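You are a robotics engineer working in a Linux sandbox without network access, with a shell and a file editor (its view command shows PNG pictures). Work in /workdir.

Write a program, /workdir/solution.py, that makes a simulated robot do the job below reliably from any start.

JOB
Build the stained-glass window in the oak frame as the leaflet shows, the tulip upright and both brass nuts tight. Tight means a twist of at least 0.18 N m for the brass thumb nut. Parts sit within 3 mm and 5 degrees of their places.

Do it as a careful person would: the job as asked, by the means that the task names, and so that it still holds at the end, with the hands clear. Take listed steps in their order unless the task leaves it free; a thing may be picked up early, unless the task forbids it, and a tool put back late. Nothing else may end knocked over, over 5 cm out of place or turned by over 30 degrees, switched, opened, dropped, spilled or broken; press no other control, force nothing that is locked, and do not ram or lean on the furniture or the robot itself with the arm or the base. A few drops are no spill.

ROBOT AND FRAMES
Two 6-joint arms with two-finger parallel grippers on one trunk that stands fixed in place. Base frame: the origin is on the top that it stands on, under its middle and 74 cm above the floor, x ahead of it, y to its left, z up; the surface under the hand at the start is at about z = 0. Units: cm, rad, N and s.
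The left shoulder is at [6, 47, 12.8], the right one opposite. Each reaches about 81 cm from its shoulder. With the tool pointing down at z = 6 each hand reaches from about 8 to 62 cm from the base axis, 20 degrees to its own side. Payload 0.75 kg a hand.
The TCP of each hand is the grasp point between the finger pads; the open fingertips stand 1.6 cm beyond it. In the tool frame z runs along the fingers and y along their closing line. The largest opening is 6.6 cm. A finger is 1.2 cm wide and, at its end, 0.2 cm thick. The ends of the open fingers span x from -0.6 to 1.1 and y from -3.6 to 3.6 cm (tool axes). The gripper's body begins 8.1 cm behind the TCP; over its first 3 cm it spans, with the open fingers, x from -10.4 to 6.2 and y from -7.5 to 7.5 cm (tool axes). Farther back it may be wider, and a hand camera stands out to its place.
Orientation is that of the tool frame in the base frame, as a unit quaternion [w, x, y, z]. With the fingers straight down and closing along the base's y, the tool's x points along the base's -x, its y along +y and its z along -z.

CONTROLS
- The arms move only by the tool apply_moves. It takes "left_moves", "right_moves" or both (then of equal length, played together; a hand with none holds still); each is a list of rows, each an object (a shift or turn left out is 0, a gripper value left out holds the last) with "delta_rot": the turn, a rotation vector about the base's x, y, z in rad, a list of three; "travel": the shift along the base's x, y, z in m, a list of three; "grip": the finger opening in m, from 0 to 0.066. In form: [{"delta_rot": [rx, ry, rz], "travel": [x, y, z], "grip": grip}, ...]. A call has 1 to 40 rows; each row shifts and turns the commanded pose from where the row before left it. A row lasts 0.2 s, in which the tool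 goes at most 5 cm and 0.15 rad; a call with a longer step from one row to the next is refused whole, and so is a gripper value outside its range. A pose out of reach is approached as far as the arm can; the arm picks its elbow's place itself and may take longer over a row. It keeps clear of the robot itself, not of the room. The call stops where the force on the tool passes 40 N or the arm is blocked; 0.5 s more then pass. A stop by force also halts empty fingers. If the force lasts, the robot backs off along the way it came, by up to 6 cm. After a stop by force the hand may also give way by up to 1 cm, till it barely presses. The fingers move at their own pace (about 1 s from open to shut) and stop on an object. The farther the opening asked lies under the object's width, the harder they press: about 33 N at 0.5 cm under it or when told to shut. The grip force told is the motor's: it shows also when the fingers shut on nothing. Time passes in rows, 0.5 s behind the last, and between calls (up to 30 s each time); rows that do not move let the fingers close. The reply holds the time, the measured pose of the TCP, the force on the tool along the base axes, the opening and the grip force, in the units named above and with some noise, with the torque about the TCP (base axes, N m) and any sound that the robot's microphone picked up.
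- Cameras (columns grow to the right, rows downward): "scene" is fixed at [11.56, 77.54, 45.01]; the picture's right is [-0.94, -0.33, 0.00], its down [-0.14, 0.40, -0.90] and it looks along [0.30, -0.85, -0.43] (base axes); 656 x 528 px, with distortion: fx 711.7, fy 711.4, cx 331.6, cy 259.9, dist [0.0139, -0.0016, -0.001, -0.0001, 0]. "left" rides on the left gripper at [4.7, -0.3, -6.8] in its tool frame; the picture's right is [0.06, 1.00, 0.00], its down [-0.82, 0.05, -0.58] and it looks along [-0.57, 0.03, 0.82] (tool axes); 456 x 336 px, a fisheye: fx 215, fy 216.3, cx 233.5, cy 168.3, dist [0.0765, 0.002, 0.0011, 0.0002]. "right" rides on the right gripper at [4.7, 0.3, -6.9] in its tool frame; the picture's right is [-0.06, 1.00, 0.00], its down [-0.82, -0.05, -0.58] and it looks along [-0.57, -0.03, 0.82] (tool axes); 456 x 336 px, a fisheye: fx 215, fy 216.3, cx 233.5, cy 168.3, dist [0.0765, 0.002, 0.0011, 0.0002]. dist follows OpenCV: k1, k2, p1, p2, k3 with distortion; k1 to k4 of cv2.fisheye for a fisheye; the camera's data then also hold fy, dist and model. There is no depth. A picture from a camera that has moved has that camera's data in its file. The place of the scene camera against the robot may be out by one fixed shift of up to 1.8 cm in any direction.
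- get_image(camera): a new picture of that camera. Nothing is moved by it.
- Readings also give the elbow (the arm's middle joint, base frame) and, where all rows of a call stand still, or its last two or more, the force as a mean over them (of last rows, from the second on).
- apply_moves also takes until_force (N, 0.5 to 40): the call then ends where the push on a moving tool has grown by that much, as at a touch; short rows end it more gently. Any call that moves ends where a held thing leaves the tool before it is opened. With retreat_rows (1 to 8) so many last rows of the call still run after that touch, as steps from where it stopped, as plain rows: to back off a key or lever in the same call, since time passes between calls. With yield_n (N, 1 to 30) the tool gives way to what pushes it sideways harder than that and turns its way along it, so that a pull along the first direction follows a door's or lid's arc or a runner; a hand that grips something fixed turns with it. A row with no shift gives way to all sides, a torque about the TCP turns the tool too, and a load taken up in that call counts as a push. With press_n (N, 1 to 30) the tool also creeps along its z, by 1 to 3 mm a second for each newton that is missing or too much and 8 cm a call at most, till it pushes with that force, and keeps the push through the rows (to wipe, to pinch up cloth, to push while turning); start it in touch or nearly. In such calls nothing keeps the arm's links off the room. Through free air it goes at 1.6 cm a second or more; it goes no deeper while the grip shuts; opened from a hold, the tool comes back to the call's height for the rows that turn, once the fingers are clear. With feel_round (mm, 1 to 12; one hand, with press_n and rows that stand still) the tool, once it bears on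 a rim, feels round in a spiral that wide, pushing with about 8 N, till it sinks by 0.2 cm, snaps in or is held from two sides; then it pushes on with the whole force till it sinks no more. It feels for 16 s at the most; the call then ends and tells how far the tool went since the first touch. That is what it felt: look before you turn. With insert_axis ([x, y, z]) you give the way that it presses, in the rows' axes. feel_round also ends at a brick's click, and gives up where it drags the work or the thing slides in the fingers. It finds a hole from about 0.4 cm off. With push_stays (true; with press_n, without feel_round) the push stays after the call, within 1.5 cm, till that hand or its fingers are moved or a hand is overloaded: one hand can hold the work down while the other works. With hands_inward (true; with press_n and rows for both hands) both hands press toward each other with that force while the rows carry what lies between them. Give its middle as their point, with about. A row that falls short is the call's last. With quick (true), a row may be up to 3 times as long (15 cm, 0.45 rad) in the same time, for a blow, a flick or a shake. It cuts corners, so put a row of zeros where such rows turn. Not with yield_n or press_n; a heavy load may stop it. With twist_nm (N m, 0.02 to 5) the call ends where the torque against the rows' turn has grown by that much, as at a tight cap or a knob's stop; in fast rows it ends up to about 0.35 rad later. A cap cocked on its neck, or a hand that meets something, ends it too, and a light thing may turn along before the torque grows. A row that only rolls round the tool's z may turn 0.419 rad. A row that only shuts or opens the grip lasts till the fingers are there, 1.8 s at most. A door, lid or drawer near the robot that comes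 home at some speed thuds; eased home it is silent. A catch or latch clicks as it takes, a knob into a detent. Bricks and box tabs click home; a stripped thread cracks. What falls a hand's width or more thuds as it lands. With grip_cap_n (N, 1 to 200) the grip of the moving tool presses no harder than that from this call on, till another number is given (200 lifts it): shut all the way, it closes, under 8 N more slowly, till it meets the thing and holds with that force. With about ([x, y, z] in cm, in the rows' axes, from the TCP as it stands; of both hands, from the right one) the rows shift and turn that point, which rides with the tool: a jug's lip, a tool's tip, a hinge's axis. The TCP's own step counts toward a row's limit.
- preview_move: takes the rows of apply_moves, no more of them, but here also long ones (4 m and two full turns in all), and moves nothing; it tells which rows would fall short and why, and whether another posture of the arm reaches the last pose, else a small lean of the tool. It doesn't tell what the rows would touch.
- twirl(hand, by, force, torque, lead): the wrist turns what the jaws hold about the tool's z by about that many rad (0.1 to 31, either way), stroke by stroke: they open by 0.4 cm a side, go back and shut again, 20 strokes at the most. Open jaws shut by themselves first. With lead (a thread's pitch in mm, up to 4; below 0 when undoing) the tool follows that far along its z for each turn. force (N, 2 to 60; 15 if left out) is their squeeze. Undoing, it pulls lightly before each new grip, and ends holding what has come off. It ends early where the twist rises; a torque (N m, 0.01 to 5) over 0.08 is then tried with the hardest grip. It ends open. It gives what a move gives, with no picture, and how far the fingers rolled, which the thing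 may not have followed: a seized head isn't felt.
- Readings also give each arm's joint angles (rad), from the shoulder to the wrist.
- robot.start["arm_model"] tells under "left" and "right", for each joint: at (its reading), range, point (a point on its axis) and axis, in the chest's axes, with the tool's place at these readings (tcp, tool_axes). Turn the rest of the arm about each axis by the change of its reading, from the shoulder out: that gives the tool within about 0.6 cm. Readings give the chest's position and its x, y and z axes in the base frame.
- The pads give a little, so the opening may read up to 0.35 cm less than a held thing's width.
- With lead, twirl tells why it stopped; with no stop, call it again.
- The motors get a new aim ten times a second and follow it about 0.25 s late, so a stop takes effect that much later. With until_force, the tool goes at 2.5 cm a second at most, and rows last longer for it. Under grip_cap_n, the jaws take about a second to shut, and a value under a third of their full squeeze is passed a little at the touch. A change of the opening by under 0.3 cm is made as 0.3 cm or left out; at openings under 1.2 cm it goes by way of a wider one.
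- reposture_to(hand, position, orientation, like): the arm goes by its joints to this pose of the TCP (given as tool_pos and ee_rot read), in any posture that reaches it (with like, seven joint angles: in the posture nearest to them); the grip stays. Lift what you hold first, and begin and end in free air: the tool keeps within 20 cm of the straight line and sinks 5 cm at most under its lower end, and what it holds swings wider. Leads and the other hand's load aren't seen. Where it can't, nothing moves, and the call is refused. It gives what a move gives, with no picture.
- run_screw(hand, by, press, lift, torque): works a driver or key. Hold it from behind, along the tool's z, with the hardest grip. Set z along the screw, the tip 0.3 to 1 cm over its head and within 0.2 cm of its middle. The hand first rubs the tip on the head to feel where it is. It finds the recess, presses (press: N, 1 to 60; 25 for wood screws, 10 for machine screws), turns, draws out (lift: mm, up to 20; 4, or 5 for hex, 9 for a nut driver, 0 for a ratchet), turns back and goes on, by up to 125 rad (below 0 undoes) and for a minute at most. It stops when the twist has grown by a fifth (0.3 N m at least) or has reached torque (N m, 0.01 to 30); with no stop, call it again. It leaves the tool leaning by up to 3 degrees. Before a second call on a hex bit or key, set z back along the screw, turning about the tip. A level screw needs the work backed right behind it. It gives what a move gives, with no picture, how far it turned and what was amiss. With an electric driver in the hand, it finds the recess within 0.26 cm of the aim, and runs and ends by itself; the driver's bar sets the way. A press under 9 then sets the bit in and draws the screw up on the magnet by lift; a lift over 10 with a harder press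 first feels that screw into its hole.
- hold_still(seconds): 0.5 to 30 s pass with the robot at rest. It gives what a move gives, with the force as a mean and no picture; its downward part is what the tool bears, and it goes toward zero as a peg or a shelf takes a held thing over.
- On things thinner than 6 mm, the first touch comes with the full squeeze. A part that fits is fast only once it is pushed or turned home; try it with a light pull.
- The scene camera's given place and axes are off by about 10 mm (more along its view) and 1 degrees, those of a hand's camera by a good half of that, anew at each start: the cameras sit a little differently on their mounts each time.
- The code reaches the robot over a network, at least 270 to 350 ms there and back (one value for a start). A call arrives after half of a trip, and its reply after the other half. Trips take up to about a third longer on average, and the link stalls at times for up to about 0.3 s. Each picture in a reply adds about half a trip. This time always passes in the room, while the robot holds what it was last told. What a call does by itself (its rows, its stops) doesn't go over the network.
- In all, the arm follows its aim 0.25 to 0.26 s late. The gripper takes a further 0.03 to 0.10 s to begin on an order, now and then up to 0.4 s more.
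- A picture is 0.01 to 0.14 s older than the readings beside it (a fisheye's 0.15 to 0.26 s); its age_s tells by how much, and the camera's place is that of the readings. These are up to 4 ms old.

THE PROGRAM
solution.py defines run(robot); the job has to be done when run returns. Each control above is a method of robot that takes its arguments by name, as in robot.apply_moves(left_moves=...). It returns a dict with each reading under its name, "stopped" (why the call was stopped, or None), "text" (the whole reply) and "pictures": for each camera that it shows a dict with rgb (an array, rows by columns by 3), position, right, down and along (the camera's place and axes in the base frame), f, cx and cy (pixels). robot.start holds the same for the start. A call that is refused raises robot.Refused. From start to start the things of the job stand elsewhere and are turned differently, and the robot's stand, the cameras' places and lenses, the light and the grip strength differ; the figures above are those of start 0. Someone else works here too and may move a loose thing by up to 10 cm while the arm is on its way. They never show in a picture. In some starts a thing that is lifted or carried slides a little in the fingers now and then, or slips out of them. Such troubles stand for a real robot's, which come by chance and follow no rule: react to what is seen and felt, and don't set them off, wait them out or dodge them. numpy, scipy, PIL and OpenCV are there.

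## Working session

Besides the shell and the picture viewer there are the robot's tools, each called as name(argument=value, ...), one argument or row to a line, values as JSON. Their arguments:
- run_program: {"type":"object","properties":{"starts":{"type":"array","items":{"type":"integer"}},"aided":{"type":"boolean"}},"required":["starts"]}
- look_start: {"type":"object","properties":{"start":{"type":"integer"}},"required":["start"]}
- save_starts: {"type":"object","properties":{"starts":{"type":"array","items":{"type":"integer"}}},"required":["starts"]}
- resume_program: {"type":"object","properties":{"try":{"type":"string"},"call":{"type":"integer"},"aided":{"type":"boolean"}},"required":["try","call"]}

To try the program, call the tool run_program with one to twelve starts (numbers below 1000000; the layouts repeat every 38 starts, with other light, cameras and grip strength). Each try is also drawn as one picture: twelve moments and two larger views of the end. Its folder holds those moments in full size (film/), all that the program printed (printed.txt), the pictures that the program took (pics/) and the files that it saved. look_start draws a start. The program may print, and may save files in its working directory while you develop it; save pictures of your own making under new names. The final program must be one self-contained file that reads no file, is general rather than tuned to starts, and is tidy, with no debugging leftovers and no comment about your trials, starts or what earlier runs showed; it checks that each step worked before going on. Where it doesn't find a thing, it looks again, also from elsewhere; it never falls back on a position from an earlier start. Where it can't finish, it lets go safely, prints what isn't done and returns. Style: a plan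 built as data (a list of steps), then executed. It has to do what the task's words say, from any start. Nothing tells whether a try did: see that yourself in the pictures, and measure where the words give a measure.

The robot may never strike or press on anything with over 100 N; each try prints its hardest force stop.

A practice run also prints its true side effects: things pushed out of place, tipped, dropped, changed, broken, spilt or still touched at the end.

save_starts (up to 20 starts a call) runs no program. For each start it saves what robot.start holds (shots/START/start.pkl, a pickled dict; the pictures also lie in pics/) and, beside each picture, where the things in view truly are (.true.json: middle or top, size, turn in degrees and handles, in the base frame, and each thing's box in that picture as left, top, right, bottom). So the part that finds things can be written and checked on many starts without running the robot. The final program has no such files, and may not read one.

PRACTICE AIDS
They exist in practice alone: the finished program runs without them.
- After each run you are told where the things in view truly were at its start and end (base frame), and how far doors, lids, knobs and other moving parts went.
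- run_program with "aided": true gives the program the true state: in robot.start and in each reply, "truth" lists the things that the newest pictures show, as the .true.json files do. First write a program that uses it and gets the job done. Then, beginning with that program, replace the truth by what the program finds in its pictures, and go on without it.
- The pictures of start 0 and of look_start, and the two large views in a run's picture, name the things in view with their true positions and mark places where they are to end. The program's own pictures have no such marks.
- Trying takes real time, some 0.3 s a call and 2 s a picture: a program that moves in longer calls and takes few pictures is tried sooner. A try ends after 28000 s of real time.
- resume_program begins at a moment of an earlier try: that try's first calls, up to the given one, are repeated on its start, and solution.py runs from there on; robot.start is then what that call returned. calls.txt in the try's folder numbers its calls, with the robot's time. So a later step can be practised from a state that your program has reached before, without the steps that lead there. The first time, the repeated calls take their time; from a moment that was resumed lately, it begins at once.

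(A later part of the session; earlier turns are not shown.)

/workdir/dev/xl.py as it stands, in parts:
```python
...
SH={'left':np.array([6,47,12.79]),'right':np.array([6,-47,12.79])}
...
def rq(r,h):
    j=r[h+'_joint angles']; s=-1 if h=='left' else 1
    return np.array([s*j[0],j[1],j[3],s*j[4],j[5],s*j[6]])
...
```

```bash
cd /workdir; ls; ls dev runs; cat dev/xl.py; cat solution.py
```

```text
dev
pics
runs
shots
solution.py
start0
tmp
dev:
__pycache__
crop.py
f1.py
f2.py
lay.py
mont.py
sheet.py
tr.py
vis0.py
xl.py
zoom.py

runs:
002_start1
004_start0
005_start0
006_start0
006_start38
007_start0
007_start1
007_start10
007_start11
007_start13
007_start2
007_start3
007_start4
007_start5
007_start6
007_start7
007_start8
import numpy as np, time, pickle, os
from scipy.spatial.transform import Rotation as Rot
def Rz(a): c,s=np.cos(a),np.sin(a); return np.array([[c,-s,0],[s,c,0],[0,0,1.]])
def Ry(a): c,s=np.cos(a),np.sin(a); return np.array([[c,0,s],[0,1,0],[-s,0,c]])
def Rx(a): c,s=np.cos(a),np.sin(a); return np.array([[1,0,0],[0,c,-s],[0,s,c]])
def TT(R=np.eye(3),p=(0,0,0)):
    T=np.eye(4);T[:3,:3]=R;T[:3,3]=p;return T
inv=np.linalg.inv
SH={'left':np.array([6,47,12.79]),'right':np.array([6,-47,12.79])}
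L1,OFF,L2,L3=30.594,0.1974,30.0,19.98
LO=np.array([-3.05,-1.81,0.035,-3.05,-1.83,-3.05]);HI=np.array([3.05,1.22,3.1,3.05,2.199,3.05])
def fk(h,q):
    A=Rz(q[0]); e=SH[h]+A@Ry(q[1]+OFF)@[0,0,L1]; F=A@Ry(q[1]+q[2]); w=e+F@[0,0,L2]
    R=F@Rz(q[3])@Ry(q[4])@Rz(q[5]); return TT(R,w+R@[0,0,L3])
def ik(h,T,flip=False):
    w=T[:3,3]-T[:3,2]*L3-SH[h]; a=np.arctan2(w[1],w[0]); r=np.hypot(w[0],w[1]); d=np.linalg.norm(w)
    c=(d*d-L1*L1-L2*L2)/(2*L1*L2)
    if abs(c)>1: return None
    b=np.arccos(c); u=np.arctan2(r,w[2])-np.arctan2(L2*np.sin(b),L1+L2*np.cos(b))
    q1=u-OFF;q2=b+OFF
    M=(Rz(a)@Ry(q1+q2)).T@T[:3,:3]
    p=np.arccos(np.clip(M[2,2],-1,1)); r_=np.arctan2(M[1,2],M[0,2]); s=np.arctan2(M[2,1],-M[2,0])
    if flip: p=-p; r_=r_-np.pi*np.sign(r_); s=s-np.pi*np.sign(s)
    q=np.array([a,q1,q2,r_,p,s])
    return q if (q>LO).all() and (q<HI).all() else None
def rpose(r,h):
    w,x,y,z=r[h+'_ee_rot']; return TT(Rot.from_quat([x,y,z,w]).as_matrix(),r[h+'_tool_pos'])
def rq(r,h):
    j=r[h+'_joint angles']; s=-1 if h=='left' else 1
    return np.array([s*j[0],j[1],j[3],s*j[4],j[5],s*j[6]])
def campose(p): return TT(np.array([p['right'],p['down'],p['along']]).T,p['position'])
def ortho(T):
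    u,_,v=np.linalg.svd(T[:3,:3]); return TT(u@v,T[:3,3])
def row(A,B):
    return {'travel':((B[:3,3]-A[:3,3])/100).tolist(),'delta_rot':Rot.from_matrix(B[:3,:3]@A[:3,:3].T).as_rotvec().tolist()}
def down(yaw): return Rz(yaw)@Ry(np.pi)
class X:
    def __init__(s,robot):
        s.r=robot; s.last=robot.start; s.cmd={h:rpose(robot.start,h) for h in SH}; s.log=[]
        s.mount={h:inv(s.cmd[h])@ortho(campose(robot.start['pictures'][h])) for h in SH}
    def send(s,h,poses,grip=None,still=0,**k):
        rows=[]
        for P in poses: rows.append(row(s.cmd[h],P)); s.cmd[h]=P
        rows+=[{} for _ in range(still)]
        if grip is not None: rows[0]['grip']=grip/100
        for i in range(0,len(rows),40):
            s.last=s.r.apply_moves(**{h+'_moves':rows[i:i+40]},**k)
            if s.last['stopped']:
                print('STOP',s.last['stopped']); s.cmd[h]=rpose(s.last,h); break
        return s.last
    def line(s,h,T,step=4.,rstep=.13,**k):
        A=s.cmd[h]; v=Rot.from_matrix(T[:3,:3]@A[:3,:3].T).as_rotvec(); d=T[:3,3]-A[:3,3]
        n=max(1,int(np.ceil(max(np.linalg.norm(d)/step,np.linalg.norm(v)/rstep))))
        return s.send(h,[TT(Rot.from_rotvec(v*i/n).as_matrix()@A[:3,:3],A[:3,3]+d*i/n) for i in range(1,n+1)],**k)
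    def joint(s,h,T,**k):
        a=ik(h,s.cmd[h]);b=ik(h,T)
        if b is None: print('no ik',h,T[:3,3]); return None
        n=1
        while True:
            P=[fk(h,a+(b-a)*i/n) for i in range(n+1)]
            if all(np.linalg.norm(r['travel'])<.045 and np.linalg.norm(r['delta_rot'])<.14 for r in map(row,P[:-1],P[1:])): break
            n+=1
        return s.send(h,P[1:],**k)
    def grip(s,h,w,**k):
        s.last=s.r.apply_moves(**{h+'_moves':[{'grip':w/100}]},**k); return s.last
    def pic(s,c,tag=''):
        r=s.r.get_image(camera=c); p=r['pictures'][c]
        s.log.append(dict(tag=tag,cam=c,pic=p,read={k:v for k,v in s.last.items() if k not in('pictures','truth')},truth=r.get('truth'),cmd=dict(s.cmd)))
        pickle.dump(s.log,open('log.pkl','wb')); return p
    def show(s,h,tag=''):
        r=s.last; print(tag,r['time'],h,np.round(s.cmd[h][:3,3],2),r[h+'_tool_pos'],r[h+'_ee_rot'],r[h+'_ft_force'],r[h+'_wrist_torque'],r[h+'_grip_width'],r[h+'_grip_force'],r['stopped'], [l for l in r['text'].split('\n') if 'sound' in l or 'heard' in l])
import sys; sys.path.insert(0,'/workdir/dev')
from xl import *
D=np.radians
def at(p,yaw,lean=0,roll=0): return TT(Rz(D(yaw))@Ry(np.pi-D(lean))@Rz(D(roll)),p)
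def run(robot):
    x=X(robot); n=int(os.getcwd().split('start')[-1]); t0=time.time(); print('begin',t0)
    rng=np.random.default_rng(n); out=[]
    for h in SH:
        T=x.cmd[h].copy();T[2,3]=29;x.line(h,T)
    for p,yaw,lean in ([30,35,31],-20,15),([40,22,33],-50,45):
        x.joint('left',at(p,yaw,lean));x.joint('right',at([p[0],-p[1],p[2]],-yaw,lean))
        q0={h:ik(h,x.cmd[h]) for h in SH};q=dict(q0)
        for i in range(9):
            tgt={h:q0[h]+rng.uniform(-1,1,6)*[.03,.03,.03,.08,.06,.08] for h in SH};a=dict(q)
            m=[1,4,8][i%3]
            for k in range(1,m+1):
                rows={}
                for h in SH:
                    q[h]=a[h]+(tgt[h]-a[h])*k/m;T=fk(h,q[h]);r=row(x.cmd[h],T);x.cmd[h]=T
                    rows[h+'_moves']=[{kk:(np.array(v)/2).tolist() for kk,v in r.items()}]*2
                r=robot.apply_moves(**rows);out.append((dict(q),{k:v for k,v in r.items() if k not in('truth','pictures')}))
            r=robot.apply_moves(left_moves=[{}],right_moves=[{}]);out.append((dict(q),{k:v for k,v in r.items() if k not in('truth','pictures')}))
    pickle.dump(out,open('fr.pkl','wb'))
    print('end',time.time()-t0)
```

View /workdir/start0/pics/000_scene.png

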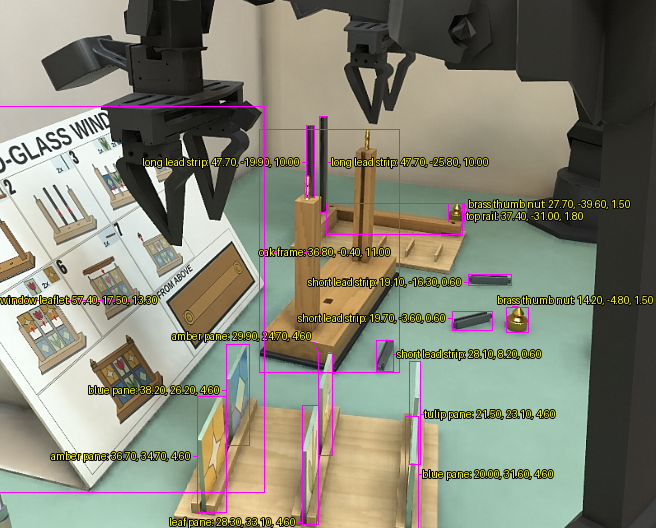

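```bash
cd /workdir; cat dev/tr.py; cat shots/0/*scene*.true.json | python3 -c "
import json,sys
d=json.load(sys.stdin)
print(type(d), d.keys() if isinstance(d,dict) else len(d))
for t in (d if isinstance(d,list) else d.get('things',d)): print(t)
" | cut -c1-400; ls shots/0; cat dev/vis0.py
```

```text
import json,glob,pickle,numpy as np
def truth(i):
    out=[]
    for c in ['scene','left','right']:
        for t in json.load(open(f'/workdir/shots/{i}/pics/000_{c}.true.json'))['things']:
            if not any(o['name']==t['name'] and np.allclose(o['centre'],t['centre'],atol=.2) for o in out): out.append(t)
    return out
if __name__=='__main__':
  for i in range(38):
    T=truth(i)
    d=pickle.load(open(f'/workdir/shots/{i}/start.pkl','rb'))
    s=f'{i}: cam {np.round(d["pictures"]["scene"]["position"]).astype(int).tolist()} '
    for n,a in [('oak frame','F'),('long lead strip','L'),('short lead strip','S'),('top rail','R'),('brass thumb nut','N'),('tulip pane','T'),('window leaflet','W'),('strip board','B')]:
        for t in T:
            if t['name']==n: s+=f" {a}({t['centre'][0]:.0f},{t['centre'][1]:.0f}"+(f",{t['centre'][2]}" if a in 'SRN' else '')+(f";{t['yaw']:.0f}" if a!='N' else '')+(f",t{t['tilt']}" if t['tilt'] else '')+')'
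    print(s)
left.png
pics
right.png
scene.png
start.pkl
from xl import *
import cv2
from scipy.ndimage import map_coordinates
class Cam:
    def __init__(s,p):
        s.rgb=p['rgb']; s.T=ortho(campose(p)); s.f=np.array([p['f'],p['fy']]); s.c=np.array([p['cx'],p['cy']]); s.k=np.array(p['dist']); s.fish=p['model']=='fisheye'
        s.im=s.rgb.astype(np.float32)
    def proj(s,P):
        x,y,z=P[...,0],P[...,1],P[...,2]
        if s.fish:
            r=np.hypot(x,y)+1e-9; t=np.arctan2(r,z); t2=t*t
            g=t*(1+t2*(s.k[0]+t2*(s.k[1]+t2*(s.k[2]+t2*s.k[3]))))/r
            return np.stack([x*g,y*g],-1)*s.f+s.c
        x=x/z;y=y/z;r2=x*x+y*y;k=s.k;g=1+r2*(k[0]+r2*(k[1]+r2*k[4]))
        return np.stack([x*g+2*k[2]*x*y+k[3]*(r2+2*x*x),y*g+k[2]*(r2+2*y*y)+2*k[3]*x*y],-1)*s.f+s.c
    def rays(s,uv):
        d=(np.asarray(uv,float)-s.c)/s.f
        if s.fish:
            r=np.linalg.norm(d,axis=-1)+1e-9;t=r.copy()
            for _ in range(8):
                t2=t*t;t=r/(1+t2*(s.k[0]+t2*(s.k[1]+t2*(s.k[2]+t2*s.k[3]))))
            return np.concatenate([d*(np.sin(t)/r)[...,None],np.cos(t)[...,None]],-1)
        r2=(d*d).sum(-1,keepdims=True); d=d/(1+s.k[0]*r2)
        v=np.concatenate([d,np.ones_like(d[...,:1])],-1); return v/np.linalg.norm(v,axis=-1,keepdims=True)
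def ap(T,P): return P@T[:3,:3].T+T[:3,3]
def ex(x): return TT(Rot.from_rotvec(x[3:]).as_matrix(),x[:3])
def lg(T): return np.r_[T[:3,3],Rot.from_matrix(T[:3,:3]).as_rotvec()]
def B(x0,x1,y0,y1,z0,z1): return [[min(x0,x1),min(y0,y1),z0],[max(x0,x1),max(y0,y1),z1]]
def edge_spec(boxes,step):
    """(box, frac(3), axis) for real edges"""
    bx=np.array(boxes);out=[]
    for i,(lo,hi) in enumerate(bx):
        for a in range(3):
            b,c=(a+1)%3,(a+2)%3;n=max(1,int(round((hi[a]-lo[a])/step)))
            for fb in(0,1):
                for fc in(0,1):
                    for t in (np.arange(n)+.5)/n:
                        f=np.zeros(3);f[a]=t;f[b]=fb;f[c]=fc;p=lo+f*(hi-lo);k=0
                        for sb in(-1,1):
                            for sc in(-1,1):
                                q=p.copy();q[b]+=sb*.02;q[c]+=sc*.02
                                k+=((q>bx[:,0])&(q<bx[:,1])).all(1).any()
                        if k in(1,3): out.append((i,*f,a,k))
    return np.array(out)
def edge_pts(boxes,spec):
    bx=np.array(boxes)[spec[:,0].astype(int)]; return bx[:,0]+spec[:,1:4]*(bx[:,1]-bx[:,0]),np.eye(3)[spec[:,4].astype(int)]
def visible(boxes,o,P,eps=.03):
    bx=np.array(boxes);d=P-o;L=np.linalg.norm(d,axis=1);d=d/L[:,None];d[np.abs(d)<1e-9]=1e-9
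    a=(bx[None,:,0]+.004-o)/d[:,None];b=(bx[None,:,1]-.004-o)/d[:,None]
    t0=np.minimum(a,b).max(2);t1=np.maximum(a,b).min(2)
    return ~((t0<t1)&(t0<L[:,None]-eps)&(t1>0)).any(1)
def finger_mask(cam):
    g=cv2.GaussianBlur(cam.im.max(2),(0,0),1)<62
    g=cv2.morphologyEx(g.astype(np.uint8),cv2.MORPH_OPEN,np.ones((9,9),np.uint8))
    g[:105,60:-60]=0
    return cv2.dilate(g,np.ones((9,9),np.uint8))>0
def measure(cam,uv,n,r):
    s=np.arange(-r-1,r+1.01,.25);t=np.stack([-n[:,1],n[:,0]],1);pr=0
    for o in(-1.5,0,1.5):
        q=(uv[:,None]+s[None,:,None]*n[:,None]+o*t[:,None]).astype(np.float32)
        pr=pr+cv2.remap(cam.im,q[...,0],q[...,1],cv2.INTER_CUBIC)/3
    g=np.linalg.norm(pr[:,4:]-pr[:,:-4],axis=2);s=s[2:-2]
    w=g*np.exp(-.5*(s/r)**2);pk=np.zeros_like(w);pk[:,1:-1]=np.where((g[:,1:-1]>=g[:,2:])&(g[:,1:-1]>=g[:,:-2]),w[:,1:-1],0)
    i=np.clip(pk.argmax(1),1,len(s)-2);j=np.arange(len(i));a,b,c=g[j,i-1],g[j,i],g[j,i+1]
    return s[i]+.25*np.clip(.5*(a-c)/(a-2*b+c-1e-6),-1,1),np.where(pk.max(1)>0,b,0)
def setup(cam,Tco,boxes,spec,mask=None,keep=None):
    P,D=edge_pts(boxes,spec);v=visible(boxes,inv(Tco)[:3,3],P);Pc=ap(Tco,P);uv=cam.proj(Pc);t=cam.proj(ap(Tco,P+.01*D))-uv
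    t/=np.linalg.norm(t,axis=1,keepdims=True)+1e-12;n=np.stack([-t[:,1],t[:,0]],1);H,W=cam.rgb.shape[:2]
    v&=(uv[:,0]>3)&(uv[:,0]<W-4)&(uv[:,1]>3)&(uv[:,1]<H-4)&(Pc[:,2]>0)
    if keep is not None: v&=keep
    if mask is not None:
        k=np.where(v)[0];v[k]=~mask[uv[k,1].astype(int),uv[k,0].astype(int)]
    return np.where(v)[0],P,uv,n
def draw(cam,items,s=3,mask=None):
    im=cv2.resize(np.ascontiguousarray(cam.rgb[:,:,::-1]),None,fx=s,fy=s,interpolation=cv2.INTER_CUBIC)
    for Tco,boxes in items:
        k,P,uv,n=setup(cam,Tco,boxes,edge_spec(boxes,.25),mask)
        for u in uv[k]: cv2.circle(im,tuple(np.round(((u+.5)*s-.5)*8).astype(int)),6,(255,0,255),-1,cv2.LINE_AA,3)
    return im
def resp(cam,sig,mask):
    im=cv2.GaussianBlur(np.sqrt(cam.im)*16,(0,0),.8);gx=cv2.Sobel(im,cv2.CV_32F,1,0,scale=1/8);gy=cv2.Sobel(im,cv2.CV_32F,0,1,scale=1/8)
    out=[]
    for k in range(8):
        a=k*np.pi/8;g=np.linalg.norm(gx*np.cos(a)+gy*np.sin(a),axis=2);o=np.linalg.norm(-gx*np.sin(a)+gy*np.cos(a),axis=2)
        r=np.clip((g-1.5*o)/8,0,1).astype(np.float32);r[mask]=.15
        out.append(cv2.GaussianBlur(r,(0,0),sig))
    return np.array(out)
def coarse(cam,Tco,boxes,spec,S,mask,rng):
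    H,W=mask.shape;best=[]
    mu=np.zeros(6);C=S.copy();T0=Tco
    k,P,uv,n=setup(cam,Tco,boxes,spec)
    k=k[rng.permutation(len(k))[:300]];ori=np.round(np.arctan2(n[k,1],n[k,0])/(np.pi/8)).astype(int)%8
    Pc=ap(Tco,P[k]);J=np.stack([(cam.proj(ap(ex(np.eye(6)[j]*1e-4),Pc))-uv[k])/1e-4 for j in range(6)],-1)
    Si=inv(S)
    for sig in(4,3,2.5,2,1.5,1,1,.7):
        R=resp(cam,sig,mask);X=rng.multivariate_normal(mu,C,3000);U=np.round(uv[k][None]+np.einsum('nij,mj->mni',J,X)).astype(int)
        sc=R[ori[None],np.clip(U[...,1],0,H-1),np.clip(U[...,0],0,W-1)].sum(1)-.5*np.einsum('mi,ij,mj->m',X,Si,X)*.3
        e=X[np.argsort(-sc)[:40]];mu=e.mean(0);C=np.cov(e.T)*1.5+S*.003
    return ex(mu)@T0cat: 'shots/0/*scene*.true.json': No such file or directory
Traceback (most recent call last):
  File "<string>", line 3, in <module>
    d=json.load(sys.stdin)
json.decoder.JSONDecodeError: Expecting value: line 1 column 1 (char 0)
```

```bash
cd /workdir; cat > dev/fr1.py <<'E'
import pickle,sys,numpy as np
sys.path.insert(0,'dev')
from xl import *
import matplotlib
E
python3 -c "import matplotlib; print(matplotlib.__version__)"; cat > dev/fr1.py <<'E'
import pickle,sys,numpy as np
sys.path.insert(0,'dev')
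from xl import *
np.set_printoptions(precision=1,suppress=True,linewidth=200)
d=pickle.load(open('runs/007_start%s/fr.pkl'%sys.argv[1],'rb'))
h=sys.argv[2]
pq=None
for q,r in d[:42]:
    qm=rq(r,h); qc=q[h]
    print('%5.1f'%r['time'],'dcmd',(qc-pq)*1000 if pq is not None else '', 'err',(qm-qc)*1000)
    pq=qc
E
python3 dev/fr1.py 0 left
```

```text
  7.3 dcmd  err [-0.3 15.  -3.8 -1.2 -5.8 -6.1]
  8.3 dcmd [0. 0. 0. 0. 0. 0.] err [-0.3 15.  -7.8 -3.2 -2.8 -2.1]
  9.6 dcmd [  3.3  -3.5  10.3   6.4   1.5 -14.9] err [  1.4  14.6 -18.1  -9.6   2.7   6.7]
 10.8 dcmd [  3.3  -3.5  10.3   6.4   1.5 -14.9] err [  3.1  11.1 -19.4  -5.    3.2   1.6]
 12.0 dcmd [  3.3  -3.5  10.3   6.4   1.5 -14.9] err [ -0.2   4.7 -11.8  -4.3   1.7   5.4]
 13.3 dcmd [  3.3  -3.5  10.3   6.4   1.5 -14.9] err [  3.4   4.2 -15.1  -3.7   3.2   1.3]
 14.3 dcmd [0. 0. 0. 0. 0. 0.] err [  3.4   4.2 -14.1  -3.7   3.2   1.3]
 15.6 dcmd [-1.8  2.6  2.  16.1 -2.7  2.2] err [  5.3   1.6 -14.1  -9.8   5.9   2.1]
 16.8 dcmd [-1.8  2.6  2.  16.1 -2.7  2.2] err [  7.1   1.  -16.1  -7.9   5.5  -0.1]
 18.0 dcmd [-1.8  2.6  2.  16.1 -2.7  2.2] err [  8.9   0.3 -18.1  -9.    8.2   3.8]
 19.3 dcmd [-1.8  2.6  2.  16.1 -2.7  2.2] err [  8.7  -2.3 -16.1  -7.1   6.9   6.6]
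 20.5 dcmd [-1.8  2.6  2.  16.1 -2.7  2.2] err [  3.5  -1.9 -18.1  -6.2   9.5   0.4]
 21.7 dcmd [-1.8  2.6  2.  16.1 -2.7  2.2] err [  5.3  -4.5 -17.1  -6.3   9.2   4.2]
 23.0 dcmd [-1.8  2.6  2.  16.1 -2.7  2.2] err [  6.2  -2.2 -17.1  -4.4   7.9   7. ]
 24.2 dcmd [-1.8  2.6  2.  16.1 -2.7  2.2] err [  4.   -4.8 -12.2  -5.5   5.5   4.9]
 25.2 dcmd [0. 0. 0. 0. 0. 0.] err [  4.   -2.8 -12.2  -3.5   5.5   4.9]
 26.5 dcmd [ -7.8  30.3  -3.8 -99.7 -13.7 -52.6] err [ 4.7 -8.1 -6.4  3.2 12.2  4.4]
 27.5 dcmd [0. 0. 0. 0. 0. 0.] err [ 2.7 -7.1 -8.4  2.2 12.2  3.4]
 28.8 dcmd [ -6.   -0.9  -2.2  -4.7   9.1 -10.5] err [ 3.8 -6.3 -6.2 -2.1  3.1  7. ]
 30.0 dcmd [ -6.   -0.9  -2.2  -4.7   9.1 -10.5] err [ 6.8 -3.4 -4.  -1.4 -1.1  8.5]
 31.2 dcmd [ -6.   -0.9  -2.2  -4.7   9.1 -10.5] err [ 3.8 -0.6 -1.7 -2.6  0.8  9. ]
 32.5 dcmd [ -6.   -0.9  -2.2  -4.7   9.1 -10.5] err [ 7.9  0.3 -1.5  0.1  1.6  6.6]
 33.5 dcmd [0. 0. 0. 0. 0. 0.] err [ 5.9  0.3 -3.5  0.1  1.6  6.6]
 34.8 dcmd [ 2.4 -4.8 -5.2  6.8 -8.7 12.3] err [ 3.4  5.   1.7 -6.7  7.3  3.3]
 36.0 dcmd [ 2.4 -4.8 -5.2  6.8 -8.7 12.3] err [ 3.   9.8 -3.1 -6.5 11.9  3. ]
 37.3 dcmd [ 2.4 -4.8 -5.2  6.8 -8.7 12.3] err [ 4.6 12.5 -6.9 -6.3 12.6  4.8]
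 38.6 dcmd [ 2.4 -4.8 -5.2  6.8 -8.7 12.3] err [  5.2  14.3  -3.7 -10.2  12.3   8.5]
 39.8 dcmd [ 2.4 -4.8 -5.2  6.8 -8.7 12.3] err [  6.8  10.    1.6 -12.    8.9   1.2]
 41.0 dcmd [ 2.4 -4.8 -5.2  6.8 -8.7 12.3] err [ 5.4 10.8 -1.2 -7.8 10.6  4.9]
 42.3 dcmd [ 2.4 -4.8 -5.2  6.8 -8.7 12.3] err [ 5.  10.6 -3.  -5.6 12.3  6.7]
 43.5 dcmd [ 2.4 -4.8 -5.2  6.8 -8.7 12.3] err [  4.6   3.3   2.2 -11.4   2.9   6.4]
 44.6 dcmd [0. 0. 0. 0. 0. 0.] err [ 4.6  3.3  0.2 -9.4  2.9  8.4]
 45.8 dcmd [  2.1  45.4  24.5 -24.8  38.6  51.7] err [  7.5  -9.  -10.3  -7.6  -1.6   8.7]
 46.8 dcmd [0. 0. 0. 0. 0. 0.] err [ 7.5 -9.  -8.3 -7.6  1.4  8.7]
 48.1 dcmd [ -0.4  -3.3   3.2  20.3 -15.2 -10.6] err [  7.9  -0.7 -11.5 -11.9  13.5  14.4]
 49.3 dcmd [ -0.4  -3.3   3.2  20.3 -15.2 -10.6] err [ 10.2   2.6 -13.6 -13.2   5.7  16. ]
 50.6 dcmd [ -0.4  -3.3   3.2  20.3 -15.2 -10.6] err [ 10.6   5.9 -14.8 -13.4   8.8  14.6]
 51.8 dcmd [ -0.4  -3.3   3.2  20.3 -15.2 -10.6] err [ 11.    9.2 -16.   -9.7  10.   18.3]
 52.8 dcmd [0. 0. 0. 0. 0. 0.] err [ 11.    8.2 -16.   -9.7   8.   18.3]
 54.1 dcmd [-2.   1.8  1.3 -2.2  5.5 -9.9] err [  9.    6.4 -15.3  -5.5   2.5   9.2]
 55.3 dcmd [-2.   1.8  1.3 -2.2  5.5 -9.9] err [ 11.    4.6 -15.7  -7.3  -1.   19.2]
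 56.5 dcmd [-2.   1.8  1.3 -2.2  5.5 -9.9] err [ 12.    2.8 -17.   -5.1   0.6  17.1]Traceback (most recent call last):
  File "<string>", line 1, in <module>
    import matplotlib; print(matplotlib.__version__)
    ^^^^^^^^^^^^^^^^^
ModuleNotFoundError: No module named 'matplotlib'
```

```bash
cd /workdir; cat > dev/fr1.py <<'E'
import pickle,sys,numpy as np
sys.path.insert(0,'dev')
from xl import *
np.set_printoptions(precision=1,suppress=True,linewidth=200)
for st in [0,1,2,4,5,6]:
  d=pickle.load(open('runs/007_start%s/fr.pkl'%st,'rb'))
  for h in SH:
    E=np.array([(rq(r,h)-q[h])*1000 for q,r in d])
    print(st,h,len(E),*[ (E[i:i+24].max(0)+E[i:i+24].min(0))/2 for i in range(0,len(E),24)])
    print('     half range',*[ (E[i:i+24].max(0)-E[i:i+24].min(0))/2 for i in range(0,len(E),24)])
print(d[5][1]['text'])
E
python3 dev/fr1.py; python3 -c "
import json
d=json.load(open('shots/0/pics/000_scene.true.json'))
for k,v in d.items():
  if k!='things': print(k,v)
for t in d['things']: print(t)"
```

```text
0 left 96 [ 4.3  3.4 -8.9 -3.3  3.2  1.5] [ 8.5  2.6 -7.4 -7.4  5.9 10.2] [  8.5  12.5  -5.3 -16.7   9.8  10.7] [ 11.9  12.4  -5.3 -20.9   4.3  14.6]
     half range [ 4.6 11.6 10.6  6.5  9.   7.6] [ 5.5 11.7  9.6  6.   7.6  9. ] [ 4.7  8.3 11.8 10.   8.6 10.3] [ 2.9 11.1 10.8  9.6  7.4  8. ]
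0 right 96 [-13.5   4.8 -18.8  19.1  18.8  -9.7] [-11.4   3.1 -15.2  19.6  14.3 -12.5] [-15.5   4.7 -13.1  27.5  28.2 -19.4] [-12.4  11.4 -10.7  25.4  26.9 -16.3]
     half range [ 5.2 10.4  6.6  6.9  3.9 10.3] [ 2.5 10.5  8.9  6.3  8.   7.8] [ 4.8 10.9  7.4  8.7  6.9  8. ] [ 4.5 10.4  6.4  9.6  9.2  9.7]
1 left 96 [ 13.4   6.  -16.9 -19.4  11.3  15. ] [ 18.1   4.   -8.4 -22.4   9.7  17.9] [ 15.4  11.7  -9.3 -32.   21.5  22.8] [ 14.4  10.2 -10.1 -32.2  21.   25.8]
     half range [4.8 7.5 5.  7.2 8.1 8.9] [3.3 9.7 7.9 5.9 6.3 7.8] [ 3.6  9.9  8.4  5.2  7.1 11.9] [ 3.8 10.4  7.8  9.7  8.5  8.4]
1 right 96 [ -8.6   9.1 -18.3  13.1   7.6 -10.6] [-13.2   6.5 -13.7  18.2  11.5 -14.1] [-12.1  14.7 -10.6  26.6  14.6 -20.6] [ -8.6  13.1  -6.9  27.   11.7 -19.3]
     half range [5.8 7.5 6.  8.  7.  7.1] [ 4.5 10.4  7.8  8.5  8.5  9.3] [ 4.1 11.8  7.3  9.  11.3  7.7] [ 4.6 12.5  8.2  6.1  4.5  8.4]
2 left 96 [ 16.8   4.2 -14.  -18.7  18.4  15.2] [ 16.    5.1 -15.1 -18.2  16.2  16.6] [ 10.9  15.  -18.1 -26.6  24.2  18.3] [ 12.8  15.2 -16.5 -27.9  26.9  19.6]
     half range [ 6.4  9.4  6.6  5.9  8.6 10.3] [8.1 8.3 7.1 5.9 7.7 9.1] [ 4.6 12.2 11.   7.8  8.5 11.8] [ 4.2  9.   5.2 10.5  9.3  7. ]
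2 right 96 [-12.    6.8 -24.1  17.4  16.2 -12.7] [-15.3  14.  -26.7  18.   18.8 -12.7] [-13.2  15.5 -20.6  26.9  25.5 -19.6] [-14.3  19.2 -24.4  28.1  28.9 -20.4]
     half range [3.8 8.5 5.  6.9 7.3 7.3] [ 5.5  5.3 11.6  6.8  8.2  6.8] [ 5.7 15.3  6.  10.6  6.3  6.9] [4.4 7.1 7.2 9.3 6.4 5.4]
4 left 96 [ 15.8   5.3 -18.1 -16.8  18.5  12.1] [ 13.    3.8 -19.5 -19.7  21.1  11.9] [  8.6  11.3 -11.7 -26.   25.1  13.6] [  9.9  10.1 -18.5 -24.6  27.2  11.4]
     half range [ 5.5  6.6 10.9  6.5  6.3  8.5] [7.4 7.1 8.9 4.7 6.6 8.1] [3.7 8.2 9.  7.3 8.5 6.8] [ 5.7 10.9  5.6  9.6  7.2  8.3]
4 right 96 [-13.8   3.7 -11.3  15.9  12.8 -14.5] [-13.3   1.2 -11.6  16.8  13.5 -13.3] [-12.2  11.8 -10.   25.2  23.2 -22.1] [-12.1  12.1 -10.2  23.6  21.3 -21.9]
     half range [6.3 6.5 9.3 7.4 7.1 9.2] [6.6 7.2 8.  5.6 6.9 8.8] [ 6.3 11.4  6.9  7.2  8.6 10.3] [ 6.7 11.1  9.6  4.2  7.2  7.9]
5 left 96 [ 12.7   4.5  -6.7 -15.5  10.7  14.3] [ 11.    3.1  -9.4 -13.6  12.3  16.1] [ 12.7   7.4  -7.9 -19.8  25.9  18.3] [ 12.4  10.6  -6.2 -20.7  20.5  14.8]
     half range [ 4.1 10.7  6.7  6.2  8.2 10.1] [5.1 8.7 7.6 5.  9.4 5.2] [ 4.9  9.6  7.8  7.6  9.2 10.3] [ 5.9  8.7 11.6  8.3  4.9  8.9]
5 right 96 [-13.8   4.2 -19.8  15.8  16.7 -14.6] [-18.4   8.  -21.2  19.   14.4 -21.2] [-15.   13.6 -18.6  27.8  25.7 -22. ] [-15.3  13.1 -17.1  23.2  26.5 -15.7]
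     half range [ 4.7  5.5 10.5  7.1  6.7  6.9] [6.  9.4 7.4 5.6 8.  3.9] [ 3.5 12.1  8.4  9.5  9.5  6.5] [3.8 8.5 9.3 8.  9.1 9.6]
6 left 96 [ 16.4   4.5 -16.2 -23.2  16.3  19.1] [ 15.9  -0.5 -20.3 -16.6  18.4  18.1] [ 11.5  14.  -19.  -26.   30.3  21.4] [ 10.8  10.1 -17.9 -24.8  27.7  20.8]
     half range [ 7.2 10.  10.8  6.7  8.5  8.6] [3.9 2.8 9.1 5.2 7.6 6.1] [ 6.3 11.7 11.3 15.1  7.  11.8] [ 3.8 11.3 10.2 11.6 10.1 11.1]
6 right 96 [-12.3   5.4  -9.8  13.3   5.  -13.8] [-12.8   6.5  -8.7  10.5   7.8 -12.3] [-12.5  10.2  -5.8  23.5  13.8 -21.6] [-15.2   9.8  -4.3  24.8  10.1 -21.2]
     half range [6.4 9.2 6.4 8.6 5.6 7.9] [3.3 8.7 7.8 6.4 6.6 6.9] [ 5.2  9.5  7.3 12.7  9.5 12.2] [ 3.3  9.8 12.1  5.5  5.9  7.9]
time: 14.2
left_tool_pos: [31.03, 34.55, 30.63]
left_ee_rot: [0.14, 0.162, 0.977, -0.016]
left_ft_force: [0.8, -1.5, 3.1]
left_wrist_torque: [0.01, 0.25, -0.01]
left_grip_width: 6.6
left_grip_force: 0.0
left_joint angles: [0.506, -0.414, 0.0, 1.744, -0.063, 1.539, 0.169]
left_elbow: [0.19, 50.18, 42.68]
right_tool_pos: [30.89, -35.26, 31.38]
right_ee_rot: [0.155, -0.179, 0.972, 0.006]
right_ft_force: [-0.5, 0.6, -0.6]
right_wrist_torque: [0.1, -0.17, 0.0]
right_grip_width: 6.6
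right_grip_force: 0.1
right_joint angles: [0.504, -0.438, 0.0, 1.742, -0.087, 1.539, 0.129]
right_elbow: [-0.4, -50.49, 42.48]
left joints allow a turn about the tool's z of: [3.142, -2.793]
right joints allow a turn about the tool's z of: [2.793, -3.142]
chest position: [-0.02, 0.01, 12.81]
chest axes: [[1.0, 0.0, 0.0], [0.0, 1.0, 0.0], [0.0, 0.0, 1.0]]
time_s 0.0
{'name': 'oak frame', 'centre': [36.8, -0.4, 11.0], 'size': [27.0, 9.6, 21.9], 'yaw': -92.0, 'tilt': 0, 'foot_top_z': [0.0, 21.9], 'box': [259, 129, 399, 372]}
{'name': 'long lead strip', 'centre': [47.7, -19.9, 10.0], 'size': [1.2, 0.9, 18.4], 'yaw': -90.0, 'tilt': 0, 'foot_top_z': [0.8, 19.3], 'box': [306, 125, 314, 197]}
{'name': 'long lead strip', 'centre': [47.7, -25.8, 10.0], 'size': [1.2, 0.9, 18.4], 'yaw': -90.0, 'tilt': 0, 'foot_top_z': [0.8, 19.3], 'box': [319, 116, 327, 212]}
{'name': 'short lead strip', 'centre': [28.1, 8.2, 0.6], 'size': [6.0, 0.9, 1.2], 'yaw': 92.0, 'tilt': 0, 'foot_top_z': [0.0, 1.2], 'box': [376, 340, 393, 371]}
{'name': 'short lead strip', 'centre': [19.1, -16.3, 0.6], 'size': [6.0, 0.9, 1.2], 'yaw': -165.0, 'tilt': 0, 'foot_top_z': [0.0, 1.2], 'box': [468, 274, 511, 285]}
{'name': 'short lead strip', 'centre': [19.7, -3.6, 0.6], 'size': [6.0, 0.9, 1.2], 'yaw': 44.0, 'tilt': 0, 'foot_top_z': [0.0, 1.2], 'box': [452, 311, 492, 330]}
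{'name': 'blue pane', 'centre': [38.2, 26.2, 4.6], 'size': [6.0, 0.4, 7.6], 'yaw': -79.0, 'tilt': 0, 'foot_top_z': [0.8, 8.4], 'box': [226, 344, 249, 445]}
{'name': 'leaf pane', 'centre': [28.3, 33.1, 4.6], 'size': [6.0, 0.4, 7.6], 'yaw': -79.0, 'tilt': 0, 'foot_top_z': [0.8, 8.4], 'box': [302, 405, 318, 524]}
{'name': 'blue pane', 'centre': [20.0, 31.6, 4.6], 'size': [6.0, 0.4, 7.6], 'yaw': -79.0, 'tilt': 0, 'foot_top_z': [0.8, 8.4], 'box': [405, 416, 418, 529]}
{'name': 'amber pane', 'centre': [29.9, 24.7, 4.6], 'size': [6.0, 0.4, 7.6], 'yaw': -79.0, 'tilt': 0, 'foot_top_z': [0.8, 8.4], 'box': [318, 353, 332, 455]}
{'name': 'tulip pane', 'centre': [21.5, 23.1, 4.6], 'size': [6.0, 0.4, 7.6], 'yaw': -79.0, 'tilt': 0, 'foot_top_z': [0.8, 8.4], 'box': [409, 361, 420, 464]}
{'name': 'amber pane', 'centre': [36.7, 34.7, 4.6], 'size': [6.0, 0.4, 7.6], 'yaw': -79.0, 'tilt': 0, 'foot_top_z': [0.8, 8.4], 'box': [197, 396, 226, 512]}
{'name': 'top rail', 'centre': [37.4, -31.0, 1.8], 'size': [23.6, 2.4, 1.9], 'yaw': 0.0, 'tilt': 0, 'foot_top_z': [0.8, 2.7], 'box': [326, 203, 462, 234]}
{'name': 'brass thumb nut', 'centre': [27.7, -39.6, 1.5], 'size': [2.6, 2.6, 3.0], 'yaw': 78.0, 'tilt': 0, 'foot_top_z': [0.0, 3.0], 'box': [448, 203, 464, 221]}
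{'name': 'brass thumb nut', 'centre': [14.2, -4.8, 1.5], 'size': [2.6, 2.6, 3.0], 'yaw': 6.0, 'tilt': 0, 'foot_top_z': [0.0, 3.0], 'box': [506, 307, 528, 332]}
{'name': 'window leaflet', 'centre': [57.4, 17.5, 13.3], 'size': [42.0, 19.3, 26.5], 'yaw': -88.0, 'tilt': 0, 'foot_top_z': [0.0, 26.5], 'box': [-5, 106, 264, 492]}
```

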